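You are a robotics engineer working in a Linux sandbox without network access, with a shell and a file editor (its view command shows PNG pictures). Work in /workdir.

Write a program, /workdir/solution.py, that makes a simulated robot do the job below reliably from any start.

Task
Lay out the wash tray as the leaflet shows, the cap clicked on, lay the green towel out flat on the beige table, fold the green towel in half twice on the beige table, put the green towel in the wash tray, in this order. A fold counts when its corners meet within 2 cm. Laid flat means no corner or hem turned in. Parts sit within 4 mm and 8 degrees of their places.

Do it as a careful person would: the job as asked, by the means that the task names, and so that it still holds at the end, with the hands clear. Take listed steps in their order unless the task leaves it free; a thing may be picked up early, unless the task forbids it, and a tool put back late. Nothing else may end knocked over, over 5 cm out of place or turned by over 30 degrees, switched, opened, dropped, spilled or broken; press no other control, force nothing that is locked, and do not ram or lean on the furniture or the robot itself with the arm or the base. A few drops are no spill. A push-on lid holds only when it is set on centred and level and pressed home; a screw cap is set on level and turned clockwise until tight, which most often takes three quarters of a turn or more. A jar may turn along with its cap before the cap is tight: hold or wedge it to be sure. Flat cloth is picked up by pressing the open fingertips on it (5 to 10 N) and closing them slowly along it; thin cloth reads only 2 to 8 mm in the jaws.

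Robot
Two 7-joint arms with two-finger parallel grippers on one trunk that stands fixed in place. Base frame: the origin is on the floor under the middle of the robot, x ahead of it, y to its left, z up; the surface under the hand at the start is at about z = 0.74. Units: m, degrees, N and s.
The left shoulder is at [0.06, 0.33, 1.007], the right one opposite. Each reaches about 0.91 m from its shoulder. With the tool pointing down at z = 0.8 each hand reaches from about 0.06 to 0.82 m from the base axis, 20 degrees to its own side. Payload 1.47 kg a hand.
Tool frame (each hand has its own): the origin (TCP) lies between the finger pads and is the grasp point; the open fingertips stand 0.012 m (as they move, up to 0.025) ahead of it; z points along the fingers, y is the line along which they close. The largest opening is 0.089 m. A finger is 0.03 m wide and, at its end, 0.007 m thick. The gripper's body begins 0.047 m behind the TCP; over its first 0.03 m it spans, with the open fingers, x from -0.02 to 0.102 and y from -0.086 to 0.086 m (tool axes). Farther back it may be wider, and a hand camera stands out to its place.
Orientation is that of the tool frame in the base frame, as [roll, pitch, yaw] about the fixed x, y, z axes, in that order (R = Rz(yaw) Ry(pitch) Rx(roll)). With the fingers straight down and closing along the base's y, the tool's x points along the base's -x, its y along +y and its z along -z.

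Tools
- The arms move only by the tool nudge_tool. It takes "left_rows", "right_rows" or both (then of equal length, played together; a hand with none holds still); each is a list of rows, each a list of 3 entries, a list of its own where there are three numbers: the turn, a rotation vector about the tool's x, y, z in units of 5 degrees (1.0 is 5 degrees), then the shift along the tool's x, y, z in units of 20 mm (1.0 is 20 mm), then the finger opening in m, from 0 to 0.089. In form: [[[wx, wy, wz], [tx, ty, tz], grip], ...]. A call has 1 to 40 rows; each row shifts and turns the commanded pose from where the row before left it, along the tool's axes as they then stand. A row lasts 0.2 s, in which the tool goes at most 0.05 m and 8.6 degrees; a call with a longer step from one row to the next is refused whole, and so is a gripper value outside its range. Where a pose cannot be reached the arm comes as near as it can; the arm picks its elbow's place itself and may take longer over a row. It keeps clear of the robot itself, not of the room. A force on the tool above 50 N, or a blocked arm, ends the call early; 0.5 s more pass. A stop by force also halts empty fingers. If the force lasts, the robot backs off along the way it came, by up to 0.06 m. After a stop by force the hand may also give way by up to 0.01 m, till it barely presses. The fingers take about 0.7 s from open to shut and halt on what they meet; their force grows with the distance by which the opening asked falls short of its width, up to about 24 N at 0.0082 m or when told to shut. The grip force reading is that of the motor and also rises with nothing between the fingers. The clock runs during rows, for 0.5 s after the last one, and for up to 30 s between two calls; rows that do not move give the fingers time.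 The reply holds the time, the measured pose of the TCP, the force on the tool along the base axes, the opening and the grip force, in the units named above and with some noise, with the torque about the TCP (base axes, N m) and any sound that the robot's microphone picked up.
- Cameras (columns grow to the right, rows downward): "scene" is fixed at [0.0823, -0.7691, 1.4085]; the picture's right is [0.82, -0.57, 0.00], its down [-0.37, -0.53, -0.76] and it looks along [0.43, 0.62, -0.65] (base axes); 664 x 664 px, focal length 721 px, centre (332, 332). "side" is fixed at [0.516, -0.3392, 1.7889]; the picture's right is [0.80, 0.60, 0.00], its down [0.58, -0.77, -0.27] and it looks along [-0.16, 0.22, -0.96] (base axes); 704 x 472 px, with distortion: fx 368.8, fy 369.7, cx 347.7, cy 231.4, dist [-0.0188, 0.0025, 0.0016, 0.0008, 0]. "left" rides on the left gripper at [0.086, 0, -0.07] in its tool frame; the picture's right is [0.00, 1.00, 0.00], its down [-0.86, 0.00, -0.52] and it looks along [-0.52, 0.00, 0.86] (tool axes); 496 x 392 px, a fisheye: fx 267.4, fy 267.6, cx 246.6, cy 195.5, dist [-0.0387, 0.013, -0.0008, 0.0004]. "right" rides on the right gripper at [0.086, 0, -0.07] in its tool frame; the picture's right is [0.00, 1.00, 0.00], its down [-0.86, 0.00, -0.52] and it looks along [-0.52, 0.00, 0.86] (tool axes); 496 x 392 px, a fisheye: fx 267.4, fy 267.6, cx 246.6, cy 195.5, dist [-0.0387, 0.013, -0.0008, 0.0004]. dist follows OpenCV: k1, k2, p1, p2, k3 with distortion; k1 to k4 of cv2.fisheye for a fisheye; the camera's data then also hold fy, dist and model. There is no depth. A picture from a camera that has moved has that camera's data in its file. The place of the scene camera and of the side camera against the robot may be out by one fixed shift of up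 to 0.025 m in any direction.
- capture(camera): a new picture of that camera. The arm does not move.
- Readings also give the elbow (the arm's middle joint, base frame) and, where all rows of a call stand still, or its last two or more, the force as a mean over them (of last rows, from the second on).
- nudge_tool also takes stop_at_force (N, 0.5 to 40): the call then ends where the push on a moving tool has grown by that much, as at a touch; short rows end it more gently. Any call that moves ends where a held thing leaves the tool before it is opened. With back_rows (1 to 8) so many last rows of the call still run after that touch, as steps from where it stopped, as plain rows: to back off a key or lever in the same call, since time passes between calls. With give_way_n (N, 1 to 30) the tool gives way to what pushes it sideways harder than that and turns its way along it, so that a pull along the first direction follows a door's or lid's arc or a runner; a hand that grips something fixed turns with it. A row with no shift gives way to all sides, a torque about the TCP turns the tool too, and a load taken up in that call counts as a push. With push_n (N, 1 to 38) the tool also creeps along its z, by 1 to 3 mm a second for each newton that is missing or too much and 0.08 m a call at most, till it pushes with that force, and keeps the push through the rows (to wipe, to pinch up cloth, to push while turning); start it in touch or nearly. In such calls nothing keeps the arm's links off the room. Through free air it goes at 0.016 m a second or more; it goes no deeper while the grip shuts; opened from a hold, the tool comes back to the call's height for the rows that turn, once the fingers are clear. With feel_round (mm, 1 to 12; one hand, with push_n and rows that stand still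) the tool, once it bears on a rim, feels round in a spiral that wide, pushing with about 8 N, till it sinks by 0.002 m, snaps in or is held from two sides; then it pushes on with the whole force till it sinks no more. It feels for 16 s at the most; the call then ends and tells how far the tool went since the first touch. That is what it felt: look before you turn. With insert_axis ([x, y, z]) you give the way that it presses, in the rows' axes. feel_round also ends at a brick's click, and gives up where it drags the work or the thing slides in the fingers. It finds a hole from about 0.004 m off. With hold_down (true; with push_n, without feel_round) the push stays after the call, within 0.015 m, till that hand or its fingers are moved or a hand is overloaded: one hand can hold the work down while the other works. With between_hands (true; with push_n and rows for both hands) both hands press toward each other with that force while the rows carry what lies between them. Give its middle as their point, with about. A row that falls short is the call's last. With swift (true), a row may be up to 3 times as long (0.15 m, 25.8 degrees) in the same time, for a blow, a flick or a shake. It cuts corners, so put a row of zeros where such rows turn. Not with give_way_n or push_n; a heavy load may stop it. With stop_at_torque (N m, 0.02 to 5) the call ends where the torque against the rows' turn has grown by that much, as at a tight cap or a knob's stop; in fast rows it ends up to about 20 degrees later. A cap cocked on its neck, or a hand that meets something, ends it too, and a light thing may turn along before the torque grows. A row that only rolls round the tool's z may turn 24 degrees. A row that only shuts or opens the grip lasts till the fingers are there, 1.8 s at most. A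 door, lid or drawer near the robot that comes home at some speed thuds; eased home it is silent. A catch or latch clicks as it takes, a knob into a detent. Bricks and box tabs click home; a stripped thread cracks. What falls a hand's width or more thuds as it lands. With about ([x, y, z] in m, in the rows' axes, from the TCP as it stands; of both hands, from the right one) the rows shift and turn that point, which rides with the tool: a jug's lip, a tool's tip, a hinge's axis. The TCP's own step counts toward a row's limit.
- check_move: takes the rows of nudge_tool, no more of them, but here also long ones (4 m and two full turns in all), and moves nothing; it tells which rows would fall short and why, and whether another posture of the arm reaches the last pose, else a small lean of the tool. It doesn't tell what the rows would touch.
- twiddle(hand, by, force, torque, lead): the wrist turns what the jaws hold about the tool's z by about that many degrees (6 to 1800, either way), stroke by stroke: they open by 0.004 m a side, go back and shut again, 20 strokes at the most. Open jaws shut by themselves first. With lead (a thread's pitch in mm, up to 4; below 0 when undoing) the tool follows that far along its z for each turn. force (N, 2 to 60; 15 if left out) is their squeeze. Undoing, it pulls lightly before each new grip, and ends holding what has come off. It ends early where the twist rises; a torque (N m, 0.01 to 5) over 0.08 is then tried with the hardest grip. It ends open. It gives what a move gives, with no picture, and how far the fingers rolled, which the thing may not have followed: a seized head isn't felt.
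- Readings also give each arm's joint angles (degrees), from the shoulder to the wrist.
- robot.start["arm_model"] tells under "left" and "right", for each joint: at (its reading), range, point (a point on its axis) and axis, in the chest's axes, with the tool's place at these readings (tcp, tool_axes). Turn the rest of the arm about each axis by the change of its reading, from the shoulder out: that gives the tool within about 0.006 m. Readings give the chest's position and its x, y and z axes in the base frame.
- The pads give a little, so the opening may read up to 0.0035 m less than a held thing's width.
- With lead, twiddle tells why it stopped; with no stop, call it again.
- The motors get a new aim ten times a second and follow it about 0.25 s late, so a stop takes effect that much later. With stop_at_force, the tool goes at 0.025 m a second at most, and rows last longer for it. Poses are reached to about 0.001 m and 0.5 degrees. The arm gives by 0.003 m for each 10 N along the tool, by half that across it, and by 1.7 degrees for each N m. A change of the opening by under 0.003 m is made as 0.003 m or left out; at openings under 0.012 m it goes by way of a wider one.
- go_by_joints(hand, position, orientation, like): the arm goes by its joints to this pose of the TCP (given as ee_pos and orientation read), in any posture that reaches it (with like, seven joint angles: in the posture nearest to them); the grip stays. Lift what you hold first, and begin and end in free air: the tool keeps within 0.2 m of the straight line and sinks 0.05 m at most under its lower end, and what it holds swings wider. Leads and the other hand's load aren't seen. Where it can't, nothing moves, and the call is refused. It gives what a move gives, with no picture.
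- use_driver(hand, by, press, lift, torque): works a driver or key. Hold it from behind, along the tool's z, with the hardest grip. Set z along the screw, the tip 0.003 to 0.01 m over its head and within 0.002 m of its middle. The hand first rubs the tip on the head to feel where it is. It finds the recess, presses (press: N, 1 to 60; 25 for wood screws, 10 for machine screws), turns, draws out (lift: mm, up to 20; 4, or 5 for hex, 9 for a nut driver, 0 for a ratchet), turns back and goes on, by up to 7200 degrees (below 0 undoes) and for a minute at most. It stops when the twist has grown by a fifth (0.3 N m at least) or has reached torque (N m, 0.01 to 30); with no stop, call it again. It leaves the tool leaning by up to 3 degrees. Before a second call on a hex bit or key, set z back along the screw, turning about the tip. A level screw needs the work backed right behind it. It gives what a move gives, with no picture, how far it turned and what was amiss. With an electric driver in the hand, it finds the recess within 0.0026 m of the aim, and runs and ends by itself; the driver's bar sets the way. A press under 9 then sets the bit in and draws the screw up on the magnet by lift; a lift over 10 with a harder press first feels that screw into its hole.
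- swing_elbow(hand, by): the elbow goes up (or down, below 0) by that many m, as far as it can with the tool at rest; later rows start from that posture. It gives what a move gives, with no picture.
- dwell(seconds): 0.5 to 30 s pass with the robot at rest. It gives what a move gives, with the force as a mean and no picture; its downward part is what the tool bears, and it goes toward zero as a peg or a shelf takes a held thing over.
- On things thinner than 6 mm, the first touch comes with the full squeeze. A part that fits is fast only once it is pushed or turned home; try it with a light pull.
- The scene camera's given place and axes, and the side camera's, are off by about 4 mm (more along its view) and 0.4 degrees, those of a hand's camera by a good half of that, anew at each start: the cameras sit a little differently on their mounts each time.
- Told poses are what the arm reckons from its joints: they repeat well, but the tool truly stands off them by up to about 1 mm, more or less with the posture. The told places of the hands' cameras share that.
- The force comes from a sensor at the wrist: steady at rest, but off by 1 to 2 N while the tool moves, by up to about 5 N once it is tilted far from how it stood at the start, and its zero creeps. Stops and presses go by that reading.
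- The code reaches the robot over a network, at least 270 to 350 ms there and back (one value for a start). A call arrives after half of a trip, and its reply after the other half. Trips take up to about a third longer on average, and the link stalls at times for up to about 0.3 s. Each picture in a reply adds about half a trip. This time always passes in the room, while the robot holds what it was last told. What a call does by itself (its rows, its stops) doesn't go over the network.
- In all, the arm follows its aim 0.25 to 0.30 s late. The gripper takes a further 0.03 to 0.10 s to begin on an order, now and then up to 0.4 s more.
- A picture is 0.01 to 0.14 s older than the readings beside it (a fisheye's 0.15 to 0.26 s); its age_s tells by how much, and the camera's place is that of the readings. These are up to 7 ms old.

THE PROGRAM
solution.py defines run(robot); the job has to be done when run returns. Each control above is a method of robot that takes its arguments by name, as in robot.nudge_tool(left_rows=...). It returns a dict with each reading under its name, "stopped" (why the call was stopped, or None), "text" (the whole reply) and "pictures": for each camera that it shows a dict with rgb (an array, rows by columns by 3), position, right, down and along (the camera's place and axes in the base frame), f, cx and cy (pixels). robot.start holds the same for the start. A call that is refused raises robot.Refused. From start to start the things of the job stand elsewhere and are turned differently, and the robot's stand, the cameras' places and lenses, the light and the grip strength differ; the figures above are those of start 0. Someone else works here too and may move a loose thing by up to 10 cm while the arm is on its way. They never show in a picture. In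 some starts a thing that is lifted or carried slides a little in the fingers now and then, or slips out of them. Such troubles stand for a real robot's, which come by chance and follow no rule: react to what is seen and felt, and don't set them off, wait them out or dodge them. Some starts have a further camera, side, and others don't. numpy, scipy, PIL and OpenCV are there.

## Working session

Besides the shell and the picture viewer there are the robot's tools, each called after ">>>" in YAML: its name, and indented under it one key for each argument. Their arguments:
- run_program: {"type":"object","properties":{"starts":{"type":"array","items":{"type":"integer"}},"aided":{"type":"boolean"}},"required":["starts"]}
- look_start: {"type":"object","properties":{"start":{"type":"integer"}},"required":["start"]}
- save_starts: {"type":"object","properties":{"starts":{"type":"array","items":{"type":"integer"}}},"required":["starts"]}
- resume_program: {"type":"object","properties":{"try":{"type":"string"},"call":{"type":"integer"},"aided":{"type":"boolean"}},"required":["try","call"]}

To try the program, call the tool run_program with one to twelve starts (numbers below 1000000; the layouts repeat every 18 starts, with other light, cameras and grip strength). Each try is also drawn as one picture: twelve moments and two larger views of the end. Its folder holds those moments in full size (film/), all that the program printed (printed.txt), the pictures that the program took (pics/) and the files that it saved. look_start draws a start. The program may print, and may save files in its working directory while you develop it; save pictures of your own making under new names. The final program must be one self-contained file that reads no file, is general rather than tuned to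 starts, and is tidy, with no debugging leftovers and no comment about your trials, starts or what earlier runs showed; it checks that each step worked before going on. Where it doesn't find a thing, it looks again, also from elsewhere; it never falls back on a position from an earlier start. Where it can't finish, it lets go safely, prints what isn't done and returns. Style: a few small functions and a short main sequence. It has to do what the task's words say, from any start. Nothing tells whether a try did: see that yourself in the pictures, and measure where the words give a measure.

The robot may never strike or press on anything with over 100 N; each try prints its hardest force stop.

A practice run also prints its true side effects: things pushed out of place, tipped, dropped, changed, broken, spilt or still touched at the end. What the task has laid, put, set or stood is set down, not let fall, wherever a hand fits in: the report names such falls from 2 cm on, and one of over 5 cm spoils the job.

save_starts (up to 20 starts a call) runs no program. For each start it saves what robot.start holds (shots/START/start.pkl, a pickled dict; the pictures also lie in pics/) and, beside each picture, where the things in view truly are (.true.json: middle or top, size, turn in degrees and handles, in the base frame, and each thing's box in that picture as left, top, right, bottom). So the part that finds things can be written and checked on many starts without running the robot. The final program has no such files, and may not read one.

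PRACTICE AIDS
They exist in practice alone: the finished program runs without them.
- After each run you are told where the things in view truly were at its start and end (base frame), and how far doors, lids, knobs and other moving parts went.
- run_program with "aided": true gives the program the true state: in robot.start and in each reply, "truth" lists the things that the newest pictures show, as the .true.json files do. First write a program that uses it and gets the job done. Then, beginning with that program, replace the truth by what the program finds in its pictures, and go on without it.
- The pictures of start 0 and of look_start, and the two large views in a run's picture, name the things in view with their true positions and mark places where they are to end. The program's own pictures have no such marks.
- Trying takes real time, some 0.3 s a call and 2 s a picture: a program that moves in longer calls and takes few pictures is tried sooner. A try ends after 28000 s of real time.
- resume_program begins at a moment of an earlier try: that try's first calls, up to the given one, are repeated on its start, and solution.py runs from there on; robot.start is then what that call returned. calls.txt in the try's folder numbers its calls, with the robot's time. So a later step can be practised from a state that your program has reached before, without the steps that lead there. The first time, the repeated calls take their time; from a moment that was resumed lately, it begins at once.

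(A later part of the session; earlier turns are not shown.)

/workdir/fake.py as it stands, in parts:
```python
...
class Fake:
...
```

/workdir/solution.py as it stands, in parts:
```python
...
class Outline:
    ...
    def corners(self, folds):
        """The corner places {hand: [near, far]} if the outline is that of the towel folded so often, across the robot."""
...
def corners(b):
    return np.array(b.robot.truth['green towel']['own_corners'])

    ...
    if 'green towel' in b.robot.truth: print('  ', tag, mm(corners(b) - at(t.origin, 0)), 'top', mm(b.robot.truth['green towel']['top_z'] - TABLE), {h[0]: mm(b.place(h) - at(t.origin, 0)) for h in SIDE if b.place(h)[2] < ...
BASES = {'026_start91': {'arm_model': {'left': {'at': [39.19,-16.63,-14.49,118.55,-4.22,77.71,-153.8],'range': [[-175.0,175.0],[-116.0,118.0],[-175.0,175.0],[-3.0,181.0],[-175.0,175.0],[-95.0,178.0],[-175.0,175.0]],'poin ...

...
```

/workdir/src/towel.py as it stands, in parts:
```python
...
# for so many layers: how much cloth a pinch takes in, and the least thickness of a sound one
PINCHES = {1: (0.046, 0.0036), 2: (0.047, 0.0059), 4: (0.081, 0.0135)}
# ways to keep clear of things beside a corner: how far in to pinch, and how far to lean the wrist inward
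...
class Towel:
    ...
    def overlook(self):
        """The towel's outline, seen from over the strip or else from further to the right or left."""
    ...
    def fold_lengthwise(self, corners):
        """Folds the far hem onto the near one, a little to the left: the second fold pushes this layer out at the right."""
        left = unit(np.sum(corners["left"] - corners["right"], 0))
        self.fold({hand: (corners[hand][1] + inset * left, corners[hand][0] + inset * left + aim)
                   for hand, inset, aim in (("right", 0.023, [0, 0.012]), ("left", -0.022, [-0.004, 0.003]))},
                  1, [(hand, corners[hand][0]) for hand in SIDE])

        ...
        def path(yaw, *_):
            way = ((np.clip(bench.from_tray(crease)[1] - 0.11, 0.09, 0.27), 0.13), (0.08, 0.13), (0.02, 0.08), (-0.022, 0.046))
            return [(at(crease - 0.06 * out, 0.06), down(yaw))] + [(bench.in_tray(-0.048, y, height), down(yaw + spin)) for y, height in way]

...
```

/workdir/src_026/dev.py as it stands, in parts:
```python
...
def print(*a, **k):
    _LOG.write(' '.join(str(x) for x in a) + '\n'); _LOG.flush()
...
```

View /workdir/v/a.png

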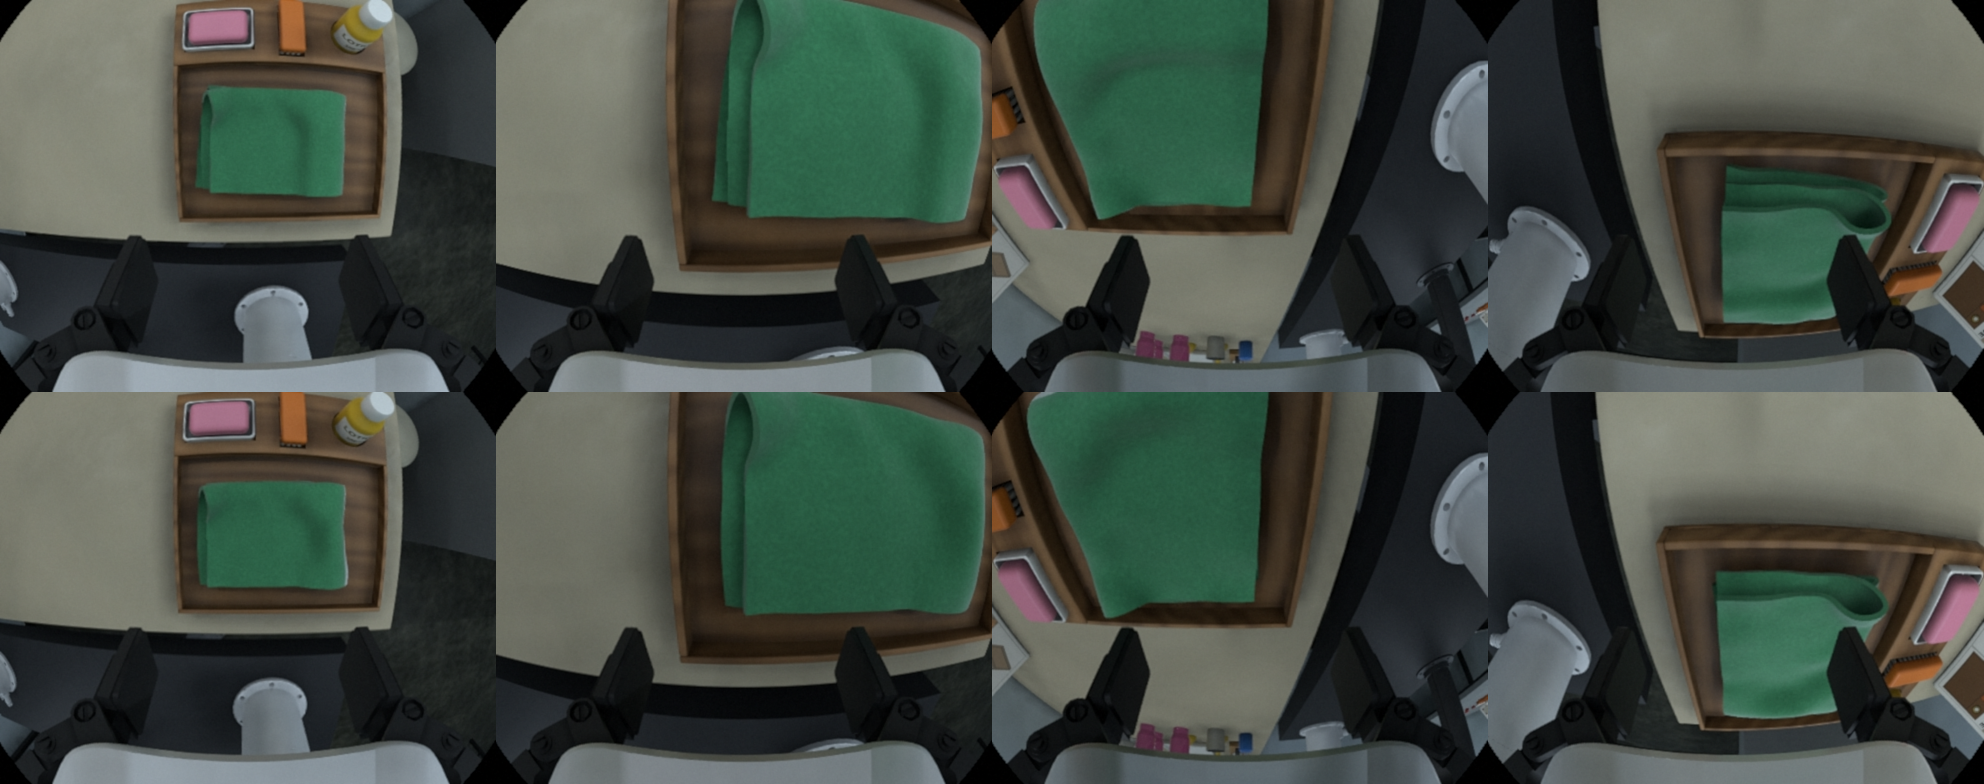

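```bash
cd /workdir; cat > t28.py <<'E'
import re,sys,glob,ast,numpy as np
rows=[]
for d in sorted(glob.glob('runs/0*')):
    if d.split('/')[1][:3]<'016': continue
    try: L=[l for l in open(d+'/log.txt') if 'TRUE' not in l]
    except: continue
    def res(l):
        m=re.match(r'RESULT \w+ real \d+ (\[\[.*?\]\]) z (\[.*?\])',l)
        return m and np.c_[ast.literal_eval(m[1]),ast.literal_eval(m[2])]
    tr=[l for l in L if re.match(r'tray \[',l)]
    if not tr: continue
    tray=[float(x) for x in re.findall(r'-?\d+\.?\d*(?:e-?\d+)?',tr[-1])][:2]
    last=None;seen=None
    for i,l in enumerate(L):
        if l.startswith('RESULT') and res(l) is not None: last=res(l); seen=L[i+1]
        m=re.search(r"stop_at_force': 5\} r \[([\d.-]+), ([\d.-]+), ([\d.-]+)\].* g([\d.]+)/",l)
        if m and last is not None and np.ptp(last[:,:2],axis=0).max()<45 and last[:,1].min()>400 and float(m[4])>66:
            R=None;th=None
            for k in L[i+1:i+70]:
                if k.startswith('pinch right') and th is None: th=k.split()[3]
                if k.startswith('RESULT'): R=res(k); break
            if R is None or R[:,1].max()>200 or th is None: continue
            o=np.argsort(last[:,2]); 
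            # bottom corner = lowest
            b=o[0]; others=[k for k in range(4) if k!=b]
            lag=(R[b,1]-R[others,1].mean())-(last[b,1]-last[others,1].mean())
            y=(float(m[2])-tray[1])*1000; g=float(m[4]); inner=y+g/2*.978+2.8; outer=y-g/2*.978+2.8
            tips=sorted(int(t[1]) for t in re.findall(r'\(\[(-?\d+), (-?\d+)\]',seen))
            rows.append((last[b,1]-inner,d[5:],g,'th',th,'lag %5.1f'%lag,'from crease %.0f'%(inner-np.mean(tips[:2])),'len0 %.0f'%(last[b,1]-np.mean(tips[:2])),'skew',tips[1]-tips[0],'z %.1f'%(float(m[3])*1000-740),'ys',(last[o,1]-last[b,1]).tolist()))
for r in sorted(rows): print('%.0f'%r[0],*r[1:])
E
python3 t28.py
```

```text
Traceback (most recent call last):
  File "/workdir/t28.py", line 15, in <module>
    if l.startswith('RESULT') and res(l) is not None: last=res(l); seen=L[i+1]
                                                                        ~^^^^^
IndexError: list index out of range
```

```bash
cd /workdir; sed -i "s/seen=L\[i+1\]/seen=(L+[''])[i+1]/" t28.py; python3 t28.py
```

```text
72 025_start83 86.6 th 0.0185 lag   9.7 from crease 79 len0 150 skew 1 z 24.1 ys [0, 42, 3, 24]
81 025_start72 85.4 th 0.0191 lag  -2.3 from crease 78 len0 158 skew 3 z 23.1 ys [0, 29, 36, 20]
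82 025_start72 86.2 th 0.0183 lag  29.3 from crease 78 len0 160 skew 7 z 23.5 ys [0, 32, 38, 17]
100 025_start82 86.0 th 0.0156 lag  17.7 from crease 78 len0 178 skew 2 z 22.7 ys [0, 26, 30, 15]
103 025_start74 86.1 th 0.0181 lag  10.0 from crease 79 len0 182 skew 9 z 23.6 ys [0, 10, 20, 4]
104 024_start50 85.7 th 0.0164 lag  11.3 from crease 76 len0 180 skew 16 z 23.3 ys [0, 2, 5, -8]
107 025_start74 86.1 th 0.0177 lag   6.3 from crease 78 len0 185 skew 12 z 23.5 ys [0, 4, 14, 4]
107 025_start83 85.8 th 0.0185 lag   3.0 from crease 78 len0 185 skew 0 z 24.1 ys [0, 8, 19, 3]
107 028_start91 86.1 th 0.0185 lag  24.3 from crease 79 len0 186 skew 2 z 23.2 ys [0, -8, 12, 2]
107 029_start91 86.1 th 0.0189 lag  25.7 from crease 79 len0 186 skew 2 z 23.2 ys [0, -8, 12, 2]
107 032_start91 86.1 th 0.0185 lag  23.7 from crease 79 len0 186 skew 2 z 23.3 ys [0, -8, 12, 2]
107 025_start82 86.5 th 0.0184 lag  -4.7 from crease 79 len0 186 skew 2 z 22.6 ys [0, 11, 14, 0]
107 030_start91 86.1 th 0.0178 lag  27.3 from crease 79 len0 186 skew 2 z 23.0 ys [0, -8, 12, 2]
108 031_start91 86.1 th 0.0199 lag  21.0 from crease 78 len0 186 skew 2 z 23.2 ys [0, -8, 12, 2]
108 025_start82 86.0 th 0.0173 lag  -3.0 from crease 78 len0 186 skew 11 z 22.6 ys [0, 3, 4, 1]
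109 025_start82 86.0 th 0.0189 lag  -0.7 from crease 78 len0 186 skew 5 z 22.8 ys [0, 10, 15, 0]
110 026_start91 86.1 th 0.0185 lag  22.3 from crease 79 len0 188 skew 7 z 23.1 ys [0, -8, 12, 2]
111 027_start91 86.1 th 0.0171 lag   5.0 from crease 77 len0 188 skew 7 z 23.1 ys [0, -8, 12, 2]
111 026_start88 86.1 th 0.0177 lag  -0.3 from crease 77 len0 188 skew 9 z 23.3 ys [0, 3, 3, -4]
111 026_start84 86.0 th 0.0184 lag   1.3 from crease 78 len0 190 skew 19 z 23.5 ys [0, 1, 8, -5]
112 026_start93 86.4 th 0.0184 lag   2.7 from crease 78 len0 190 skew 15 z 23.5 ys [0, -1, 5, -6]
113 033_start91 88.9 th 0.0168 lag  -2.7 from crease 73 len0 186 skew 2 z 22.3 ys [0, -8, 12, 2]
113 017_start12 72.0 th 0.0172 lag  -5.7 from crease 64 len0 176 skew 21 z 25.4 ys [0, -1, 16, 5]
114 025_start83 85.8 th 0.0163 lag   3.7 from crease 78 len0 192 skew 13 z 24.4 ys [0, 8, 12, -1]
115 019_start24 71.7 th 0.0171 lag  -4.0 from crease 65 len0 180 skew 3 z 26.0 ys [0, 2, 26, 10]
116 023_start46 71.6 th 0.0161 lag   3.3 from crease 64 len0 180 skew 6 z 26.4 ys [0, 12, 24, 12]
116 026_start95 86.1 th 0.0185 lag  -1.0 from crease 78 len0 194 skew 5 z 23.8 ys [0, -2, 2, -12]
116 026_start89 86.0 th 0.0163 lag   3.7 from crease 78 len0 194 skew 3 z 23.1 ys [0, -1, 12, 0]
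116 026_start92 86.0 th 0.0189 lag  -2.0 from crease 78 len0 194 skew 9 z 23.0 ys [0, -4, 6, -15]
116 024_start50 71.6 th 0.0147 lag  11.3 from crease 64 len0 180 skew 16 z 26.6 ys [0, 2, 5, -8]
116 023_start39 72.0 th 0.0156 lag  32.0 from crease 64 len0 180 skew 7 z 26.0 ys [0, 10, 23, 12]
117 026_start92 85.7 th 0.0189 lag  -2.3 from crease 78 len0 195 skew 6 z 23.0 ys [0, -4, 7, -10]
117 026_start87 86.0 th 0.0164 lag   3.3 from crease 78 len0 195 skew 10 z 24.0 ys [0, 0, 7, -3]
117 025_start72 86.2 th 0.0183 lag  -1.7 from crease 78 len0 196 skew 9 z 23.0 ys [0, -4, 7, -7]
118 026_start85 86.1 th 0.0184 lag   0.3 from crease 78 len0 196 skew 10 z 23.6 ys [0, -6, 1, -10]
118 026_start90 86.0 th 0.0183 lag  -5.7 from crease 77 len0 196 skew 11 z 22.9 ys [0, -7, -1, -15]
119 018_start1 71.6 th 0.0177 lag  -0.3 from crease 63 len0 182 skew 6 z 27.1 ys [0, 4, 19, 12]
120 026_start94 85.9 th 0.0179 lag  -0.0 from crease 78 len0 198 skew 2 z 23.5 ys [0, -6, 1, -8]
120 026_start94 85.9 th 0.0186 lag  -4.3 from crease 78 len0 198 skew 14 z 23.9 ys [0, -5, 2, -15]
122 025_start79 86.0 th 0.0184 lag  -0.3 from crease 79 len0 202 skew 1 z 23.1 ys [0, -7, -3, -16]
124 022_start44 72.0 th 0.0187 lag   2.0 from crease 64 len0 188 skew 20 z 26.9 ys [0, -1, 7, -6]
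124 023_start43 72.4 th 0.0181 lag   2.7 from crease 65 len0 188 skew 9 z 26.4 ys [0, -4, 5, -1]
124 021_start27 71.9 th 0.0159 lag   5.0 from crease 65 len0 188 skew 13 z 26.6 ys [0, 5, 11, 3]
125 018_start10 72.2 th 0.0178 lag   3.0 from crease 64 len0 189 skew 12 z 26.6 ys [0, 2, 13, -2]
126 022_start38 71.7 th 0.014 lag   3.7 from crease 64 len0 190 skew 5 z 25.4 ys [0, 5, 3, -3]
126 024_start59 72.0 th 0.0173 lag   5.7 from crease 63 len0 190 skew 29 z 26.4 ys [0, 6, 8, 2]
128 022_start35 72.5 th 0.0163 lag   2.3 from crease 65 len0 193 skew 8 z 26.5 ys [0, 0, 10, -6]
130 019_start27 71.6 th 0.0157 lag   3.7 from crease 64 len0 194 skew 9 z 26.6 ys [0, 1, 12, -2]
131 022_start33 72.0 th 0.018 lag   0.0 from crease 64 len0 195 skew 14 z 26.9 ys [0, -4, 6, -4]
137 024_start66 72.4 th 0.016 lag   0.3 from crease 64 len0 201 skew 20 z 26.6 ys [0, 2, 3, -10]
```

```bash
cd /workdir; sed -i 's/4: (0.081, 0.0135)}/4: (0.076, 0.0135)}/' src/towel.py; sed -i 's/^VARIANTS = .*/VARIANTS = {}/' ef.py; ./mk.sh; rm -rf src_034; cp -r src src_034
cat > /tmp/t1.py <<'E'
import sys,pickle,os
sys.path.insert(0,'/workdir'); from fake import Fake
run='026_start86'
import re
L=open(f'/workdir/runs/{run}/log.txt').read().split('\n')
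i=max(k for k,l in enumerate(L) if l.startswith("fold {'right'"))
caps=[(k,int(re.match(r'  #(\d+)',l)[1])) for k,l in enumerate(L) if ' capture right' in l or ' capture left' in l]
first=max(n for k,n in caps if k<i)
pics=[f'/workdir/runs/{run}/cap{n:03d}.pkl' for k,n in caps if n>=first]
os.makedirs('/tmp/fk',exist_ok=True); os.chdir('/tmp/fk'); g={}
exec(compile(open('/workdir/solution.py').read(),'solution.py','exec'),g)
LL={}; exec(open('/workdir/lib.py').read(),LL); b0=LL['bench_of'](run)
r=g['Spy'](Fake(f'/workdir/runs/{run}/start.pkl',pics)); b=g['Bench'](r); b.tray,b.clutter,b.leaflet,b.mount=b0.tray,b0.clutter,b0.leaflet,b0.mount
t=g['Towel'](b,b.leaflet); t.fold_lengthwise(t.overlook().corners(0))
E
for r in 84 86 88 89 90 92 95; do sed -i -E "s/026_start[0-9]+/026_start$r/" /tmp/t1.py; python3 /tmp/t1.py; grep -E "^fold" /tmp/fk/log.txt | sed 's/np.float64//g'; done; grep -E "^  #" /tmp/fk/log.txt | cut -c1-150 | tail -22
```

```text
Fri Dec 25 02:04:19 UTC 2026
leaflet [ 0.31  0.05  0.   -4.  ] 75.70425
fold {'right': (0, (-88.83496293247244)), 'left': (12.5, (91.16503706752756))}
leaflet [0.34 0.06 0.   0.  ] 62.438488
fold {'right': (0, (-90.89598584727344)), 'left': (12.5, (89.10401415272656))}
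leaflet [ 0.34  0.11  0.   -4.  ] 63.555138
fold {'right': (0, (-89.34798073509492)), 'left': (12.5, (90.65201926490508))}
leaflet [0.35 0.05 0.   0.  ] 74.88257
fold {'right': (0, (-91.17757199149025)), 'left': (12.5, (88.82242800850975))}
leaflet [0.31 0.06 0.   0.  ] 76.75803
fold {'right': (0, (-89.85779069658444)), 'left': (12.5, (90.14220930341556))}
leaflet [0.37 0.06 0.   0.  ] 66.33598
fold {'right': (0, (-90.051202459895)), 'left': (12.5, (89.948797540105))}
leaflet [ 0.37  0.06  0.   -4.  ] 70.39793
fold {'right': (0, (-91.39386340934365)), 'left': ((14.690529531399115), (88.60613659065635))}
  #4 3.0 (0.0) go_by  r [0.6104625412605169, -0.023161339017350447, 1.01] F[0.0, 0.0, 0.0] g88.9/0 q[27, 0, 5, 110, 0, 70, -147]  
  #5 4.0 (0.0) nudge  r [0.6105, -0.0232, 0.8] F[0.0, 0.0, 0.0] g51.0/0 q[27, 0, 5, 110, 0, 70, -147]  
  #6 5.0 (0.0) nudge {'stop_at_force': 5} r [0.6105, -0.0232, 0.767] F[0.0, 0.0, 0.0] g51.0/0 q[27, 0, 5, 110, 0, 70, -147]  
  #7 6.0 (0.0) nudge {'push_n': 7} r [0.5914, -0.0227, 0.767] F[0.0, 0.0, 0.0] g9.0/0 q[27, 0, 5, 110, 0, 70, -147]  
  #8 7.0 (0.0) nudge  r [0.588, -0.0226, 0.769] F[0.0, 0.0, 0.0] g5.0/0 q[27, 0, 5, 110, 0, 70, -147]  
  #9 8.0 (0.0) nudge  r [0.588, -0.0226, 0.769] F[0.0, 0.0, 0.0] g11.0/0 q[27, 0, 5, 110, 0, 70, -147]  
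  #10 9.0 (0.0) nudge  r [0.588, -0.0226, 0.769] F[0.0, 0.0, 0.0] g5.0/0 q[27, 0, 5, 110, 0, 70, -147]  
  #11 10.0 (0.0) go_by  l [0.6251800525737786, 0.32227519995771015, 1.01] F[0.0, 0.0, 0.0] g88.9/0 q[82, -40, -47, 124, -28, 86, -135]  
  #12 11.0 (0.0) nudge  l [0.6252, 0.3223, 0.8] F[0.0, 0.0, 0.0] g51.0/0 q[82, -40, -47, 124, -28, 86, -135]  
  #13 12.0 (0.0) nudge {'stop_at_force': 5} l [0.6252, 0.3223, 0.767] F[0.0, 0.0, 0.0] g51.0/0 q[82, -40, -47, 124, -28, 86, -135]  
  #14 13.0 (0.0) nudge {'push_n': 7} l [0.6061, 0.3228, 0.767] F[0.0, 0.0, 0.0] g9.0/0 q[82, -40, -47, 124, -28, 86, -135]  
  #15 14.0 (0.0) nudge  l [0.6027, 0.3229, 0.769] F[0.0, 0.0, 0.0] g5.0/0 q[82, -40, -47, 124, -28, 86, -135]  
  #16 15.0 (0.0) nudge  l [0.6027, 0.3229, 0.769] F[0.0, 0.0, 0.0] g11.0/0 q[82, -40, -47, 124, -28, 86, -135]  
  #17 16.0 (0.0) nudge  l [0.6027, 0.3229, 0.769] F[0.0, 0.0, 0.0] g5.0/0 q[82, -40, -47, 124, -28, 86, -135]  
  #18 17.0 (0.0) nudge  l [0.5033, 0.3253, 0.87] F[0.0, 0.0, 0.0] g5.0/0 q[82, -40, -47, 124, -28, 86, -135] r [0.4984, -0.0178, 0.8605] F[0.0, 0.0, 0
  #19 capture left real 3 took 0.0
  #20 capture right real 3 took 0.0
  #21 18.0 (0.0) nudge  l [0.4154, 0.3288, 0.7845] F[0.0, 0.0, 0.0] g5.0/0 q[82, -40, -47, 124, -28, 86, -135] r [0.4081, -0.0138, 0.7845] F[0.0, 0.0,
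  #22 19.0 (0.0) nudge  l [0.3874, 0.3295, 0.7865] F[0.0, 0.0, 0.0] g60.0/0 q[82, -40, -47, 124, -28, 86, -135] r [0.3801, -0.0131, 0.7865] F[0.0, 0.0
  #23 20.0 (0.0) nudge  l [0.3734, 0.3298, 0.7925] F[0.0, 0.0, 0.0] g60.0/0 q[82, -40, -47, 124, -28, 86, -135] r [0.3661, -0.0128, 0.7925] F[0.0, 0.0
  #24 21.0 (0.0) nudge  l [0.3535, 0.3303, 0.8005] F[0.0, 0.0, 0.0] g60.0/0 q[82, -40, -47, 124, -28, 86, -135] r [0.3461, -0.0123, 0.8005] F[0.0, 0.0
  #25 22.0 (0.0) nudge  l [0.3535, 0.3303, 0.9605] F[0.0, 0.0, 0.0] g60.0/0 q[82, -40, -47, 124, -28, 86, -135] r [0.3461, -0.0123, 0.9605] F[0.0, 0.0
```

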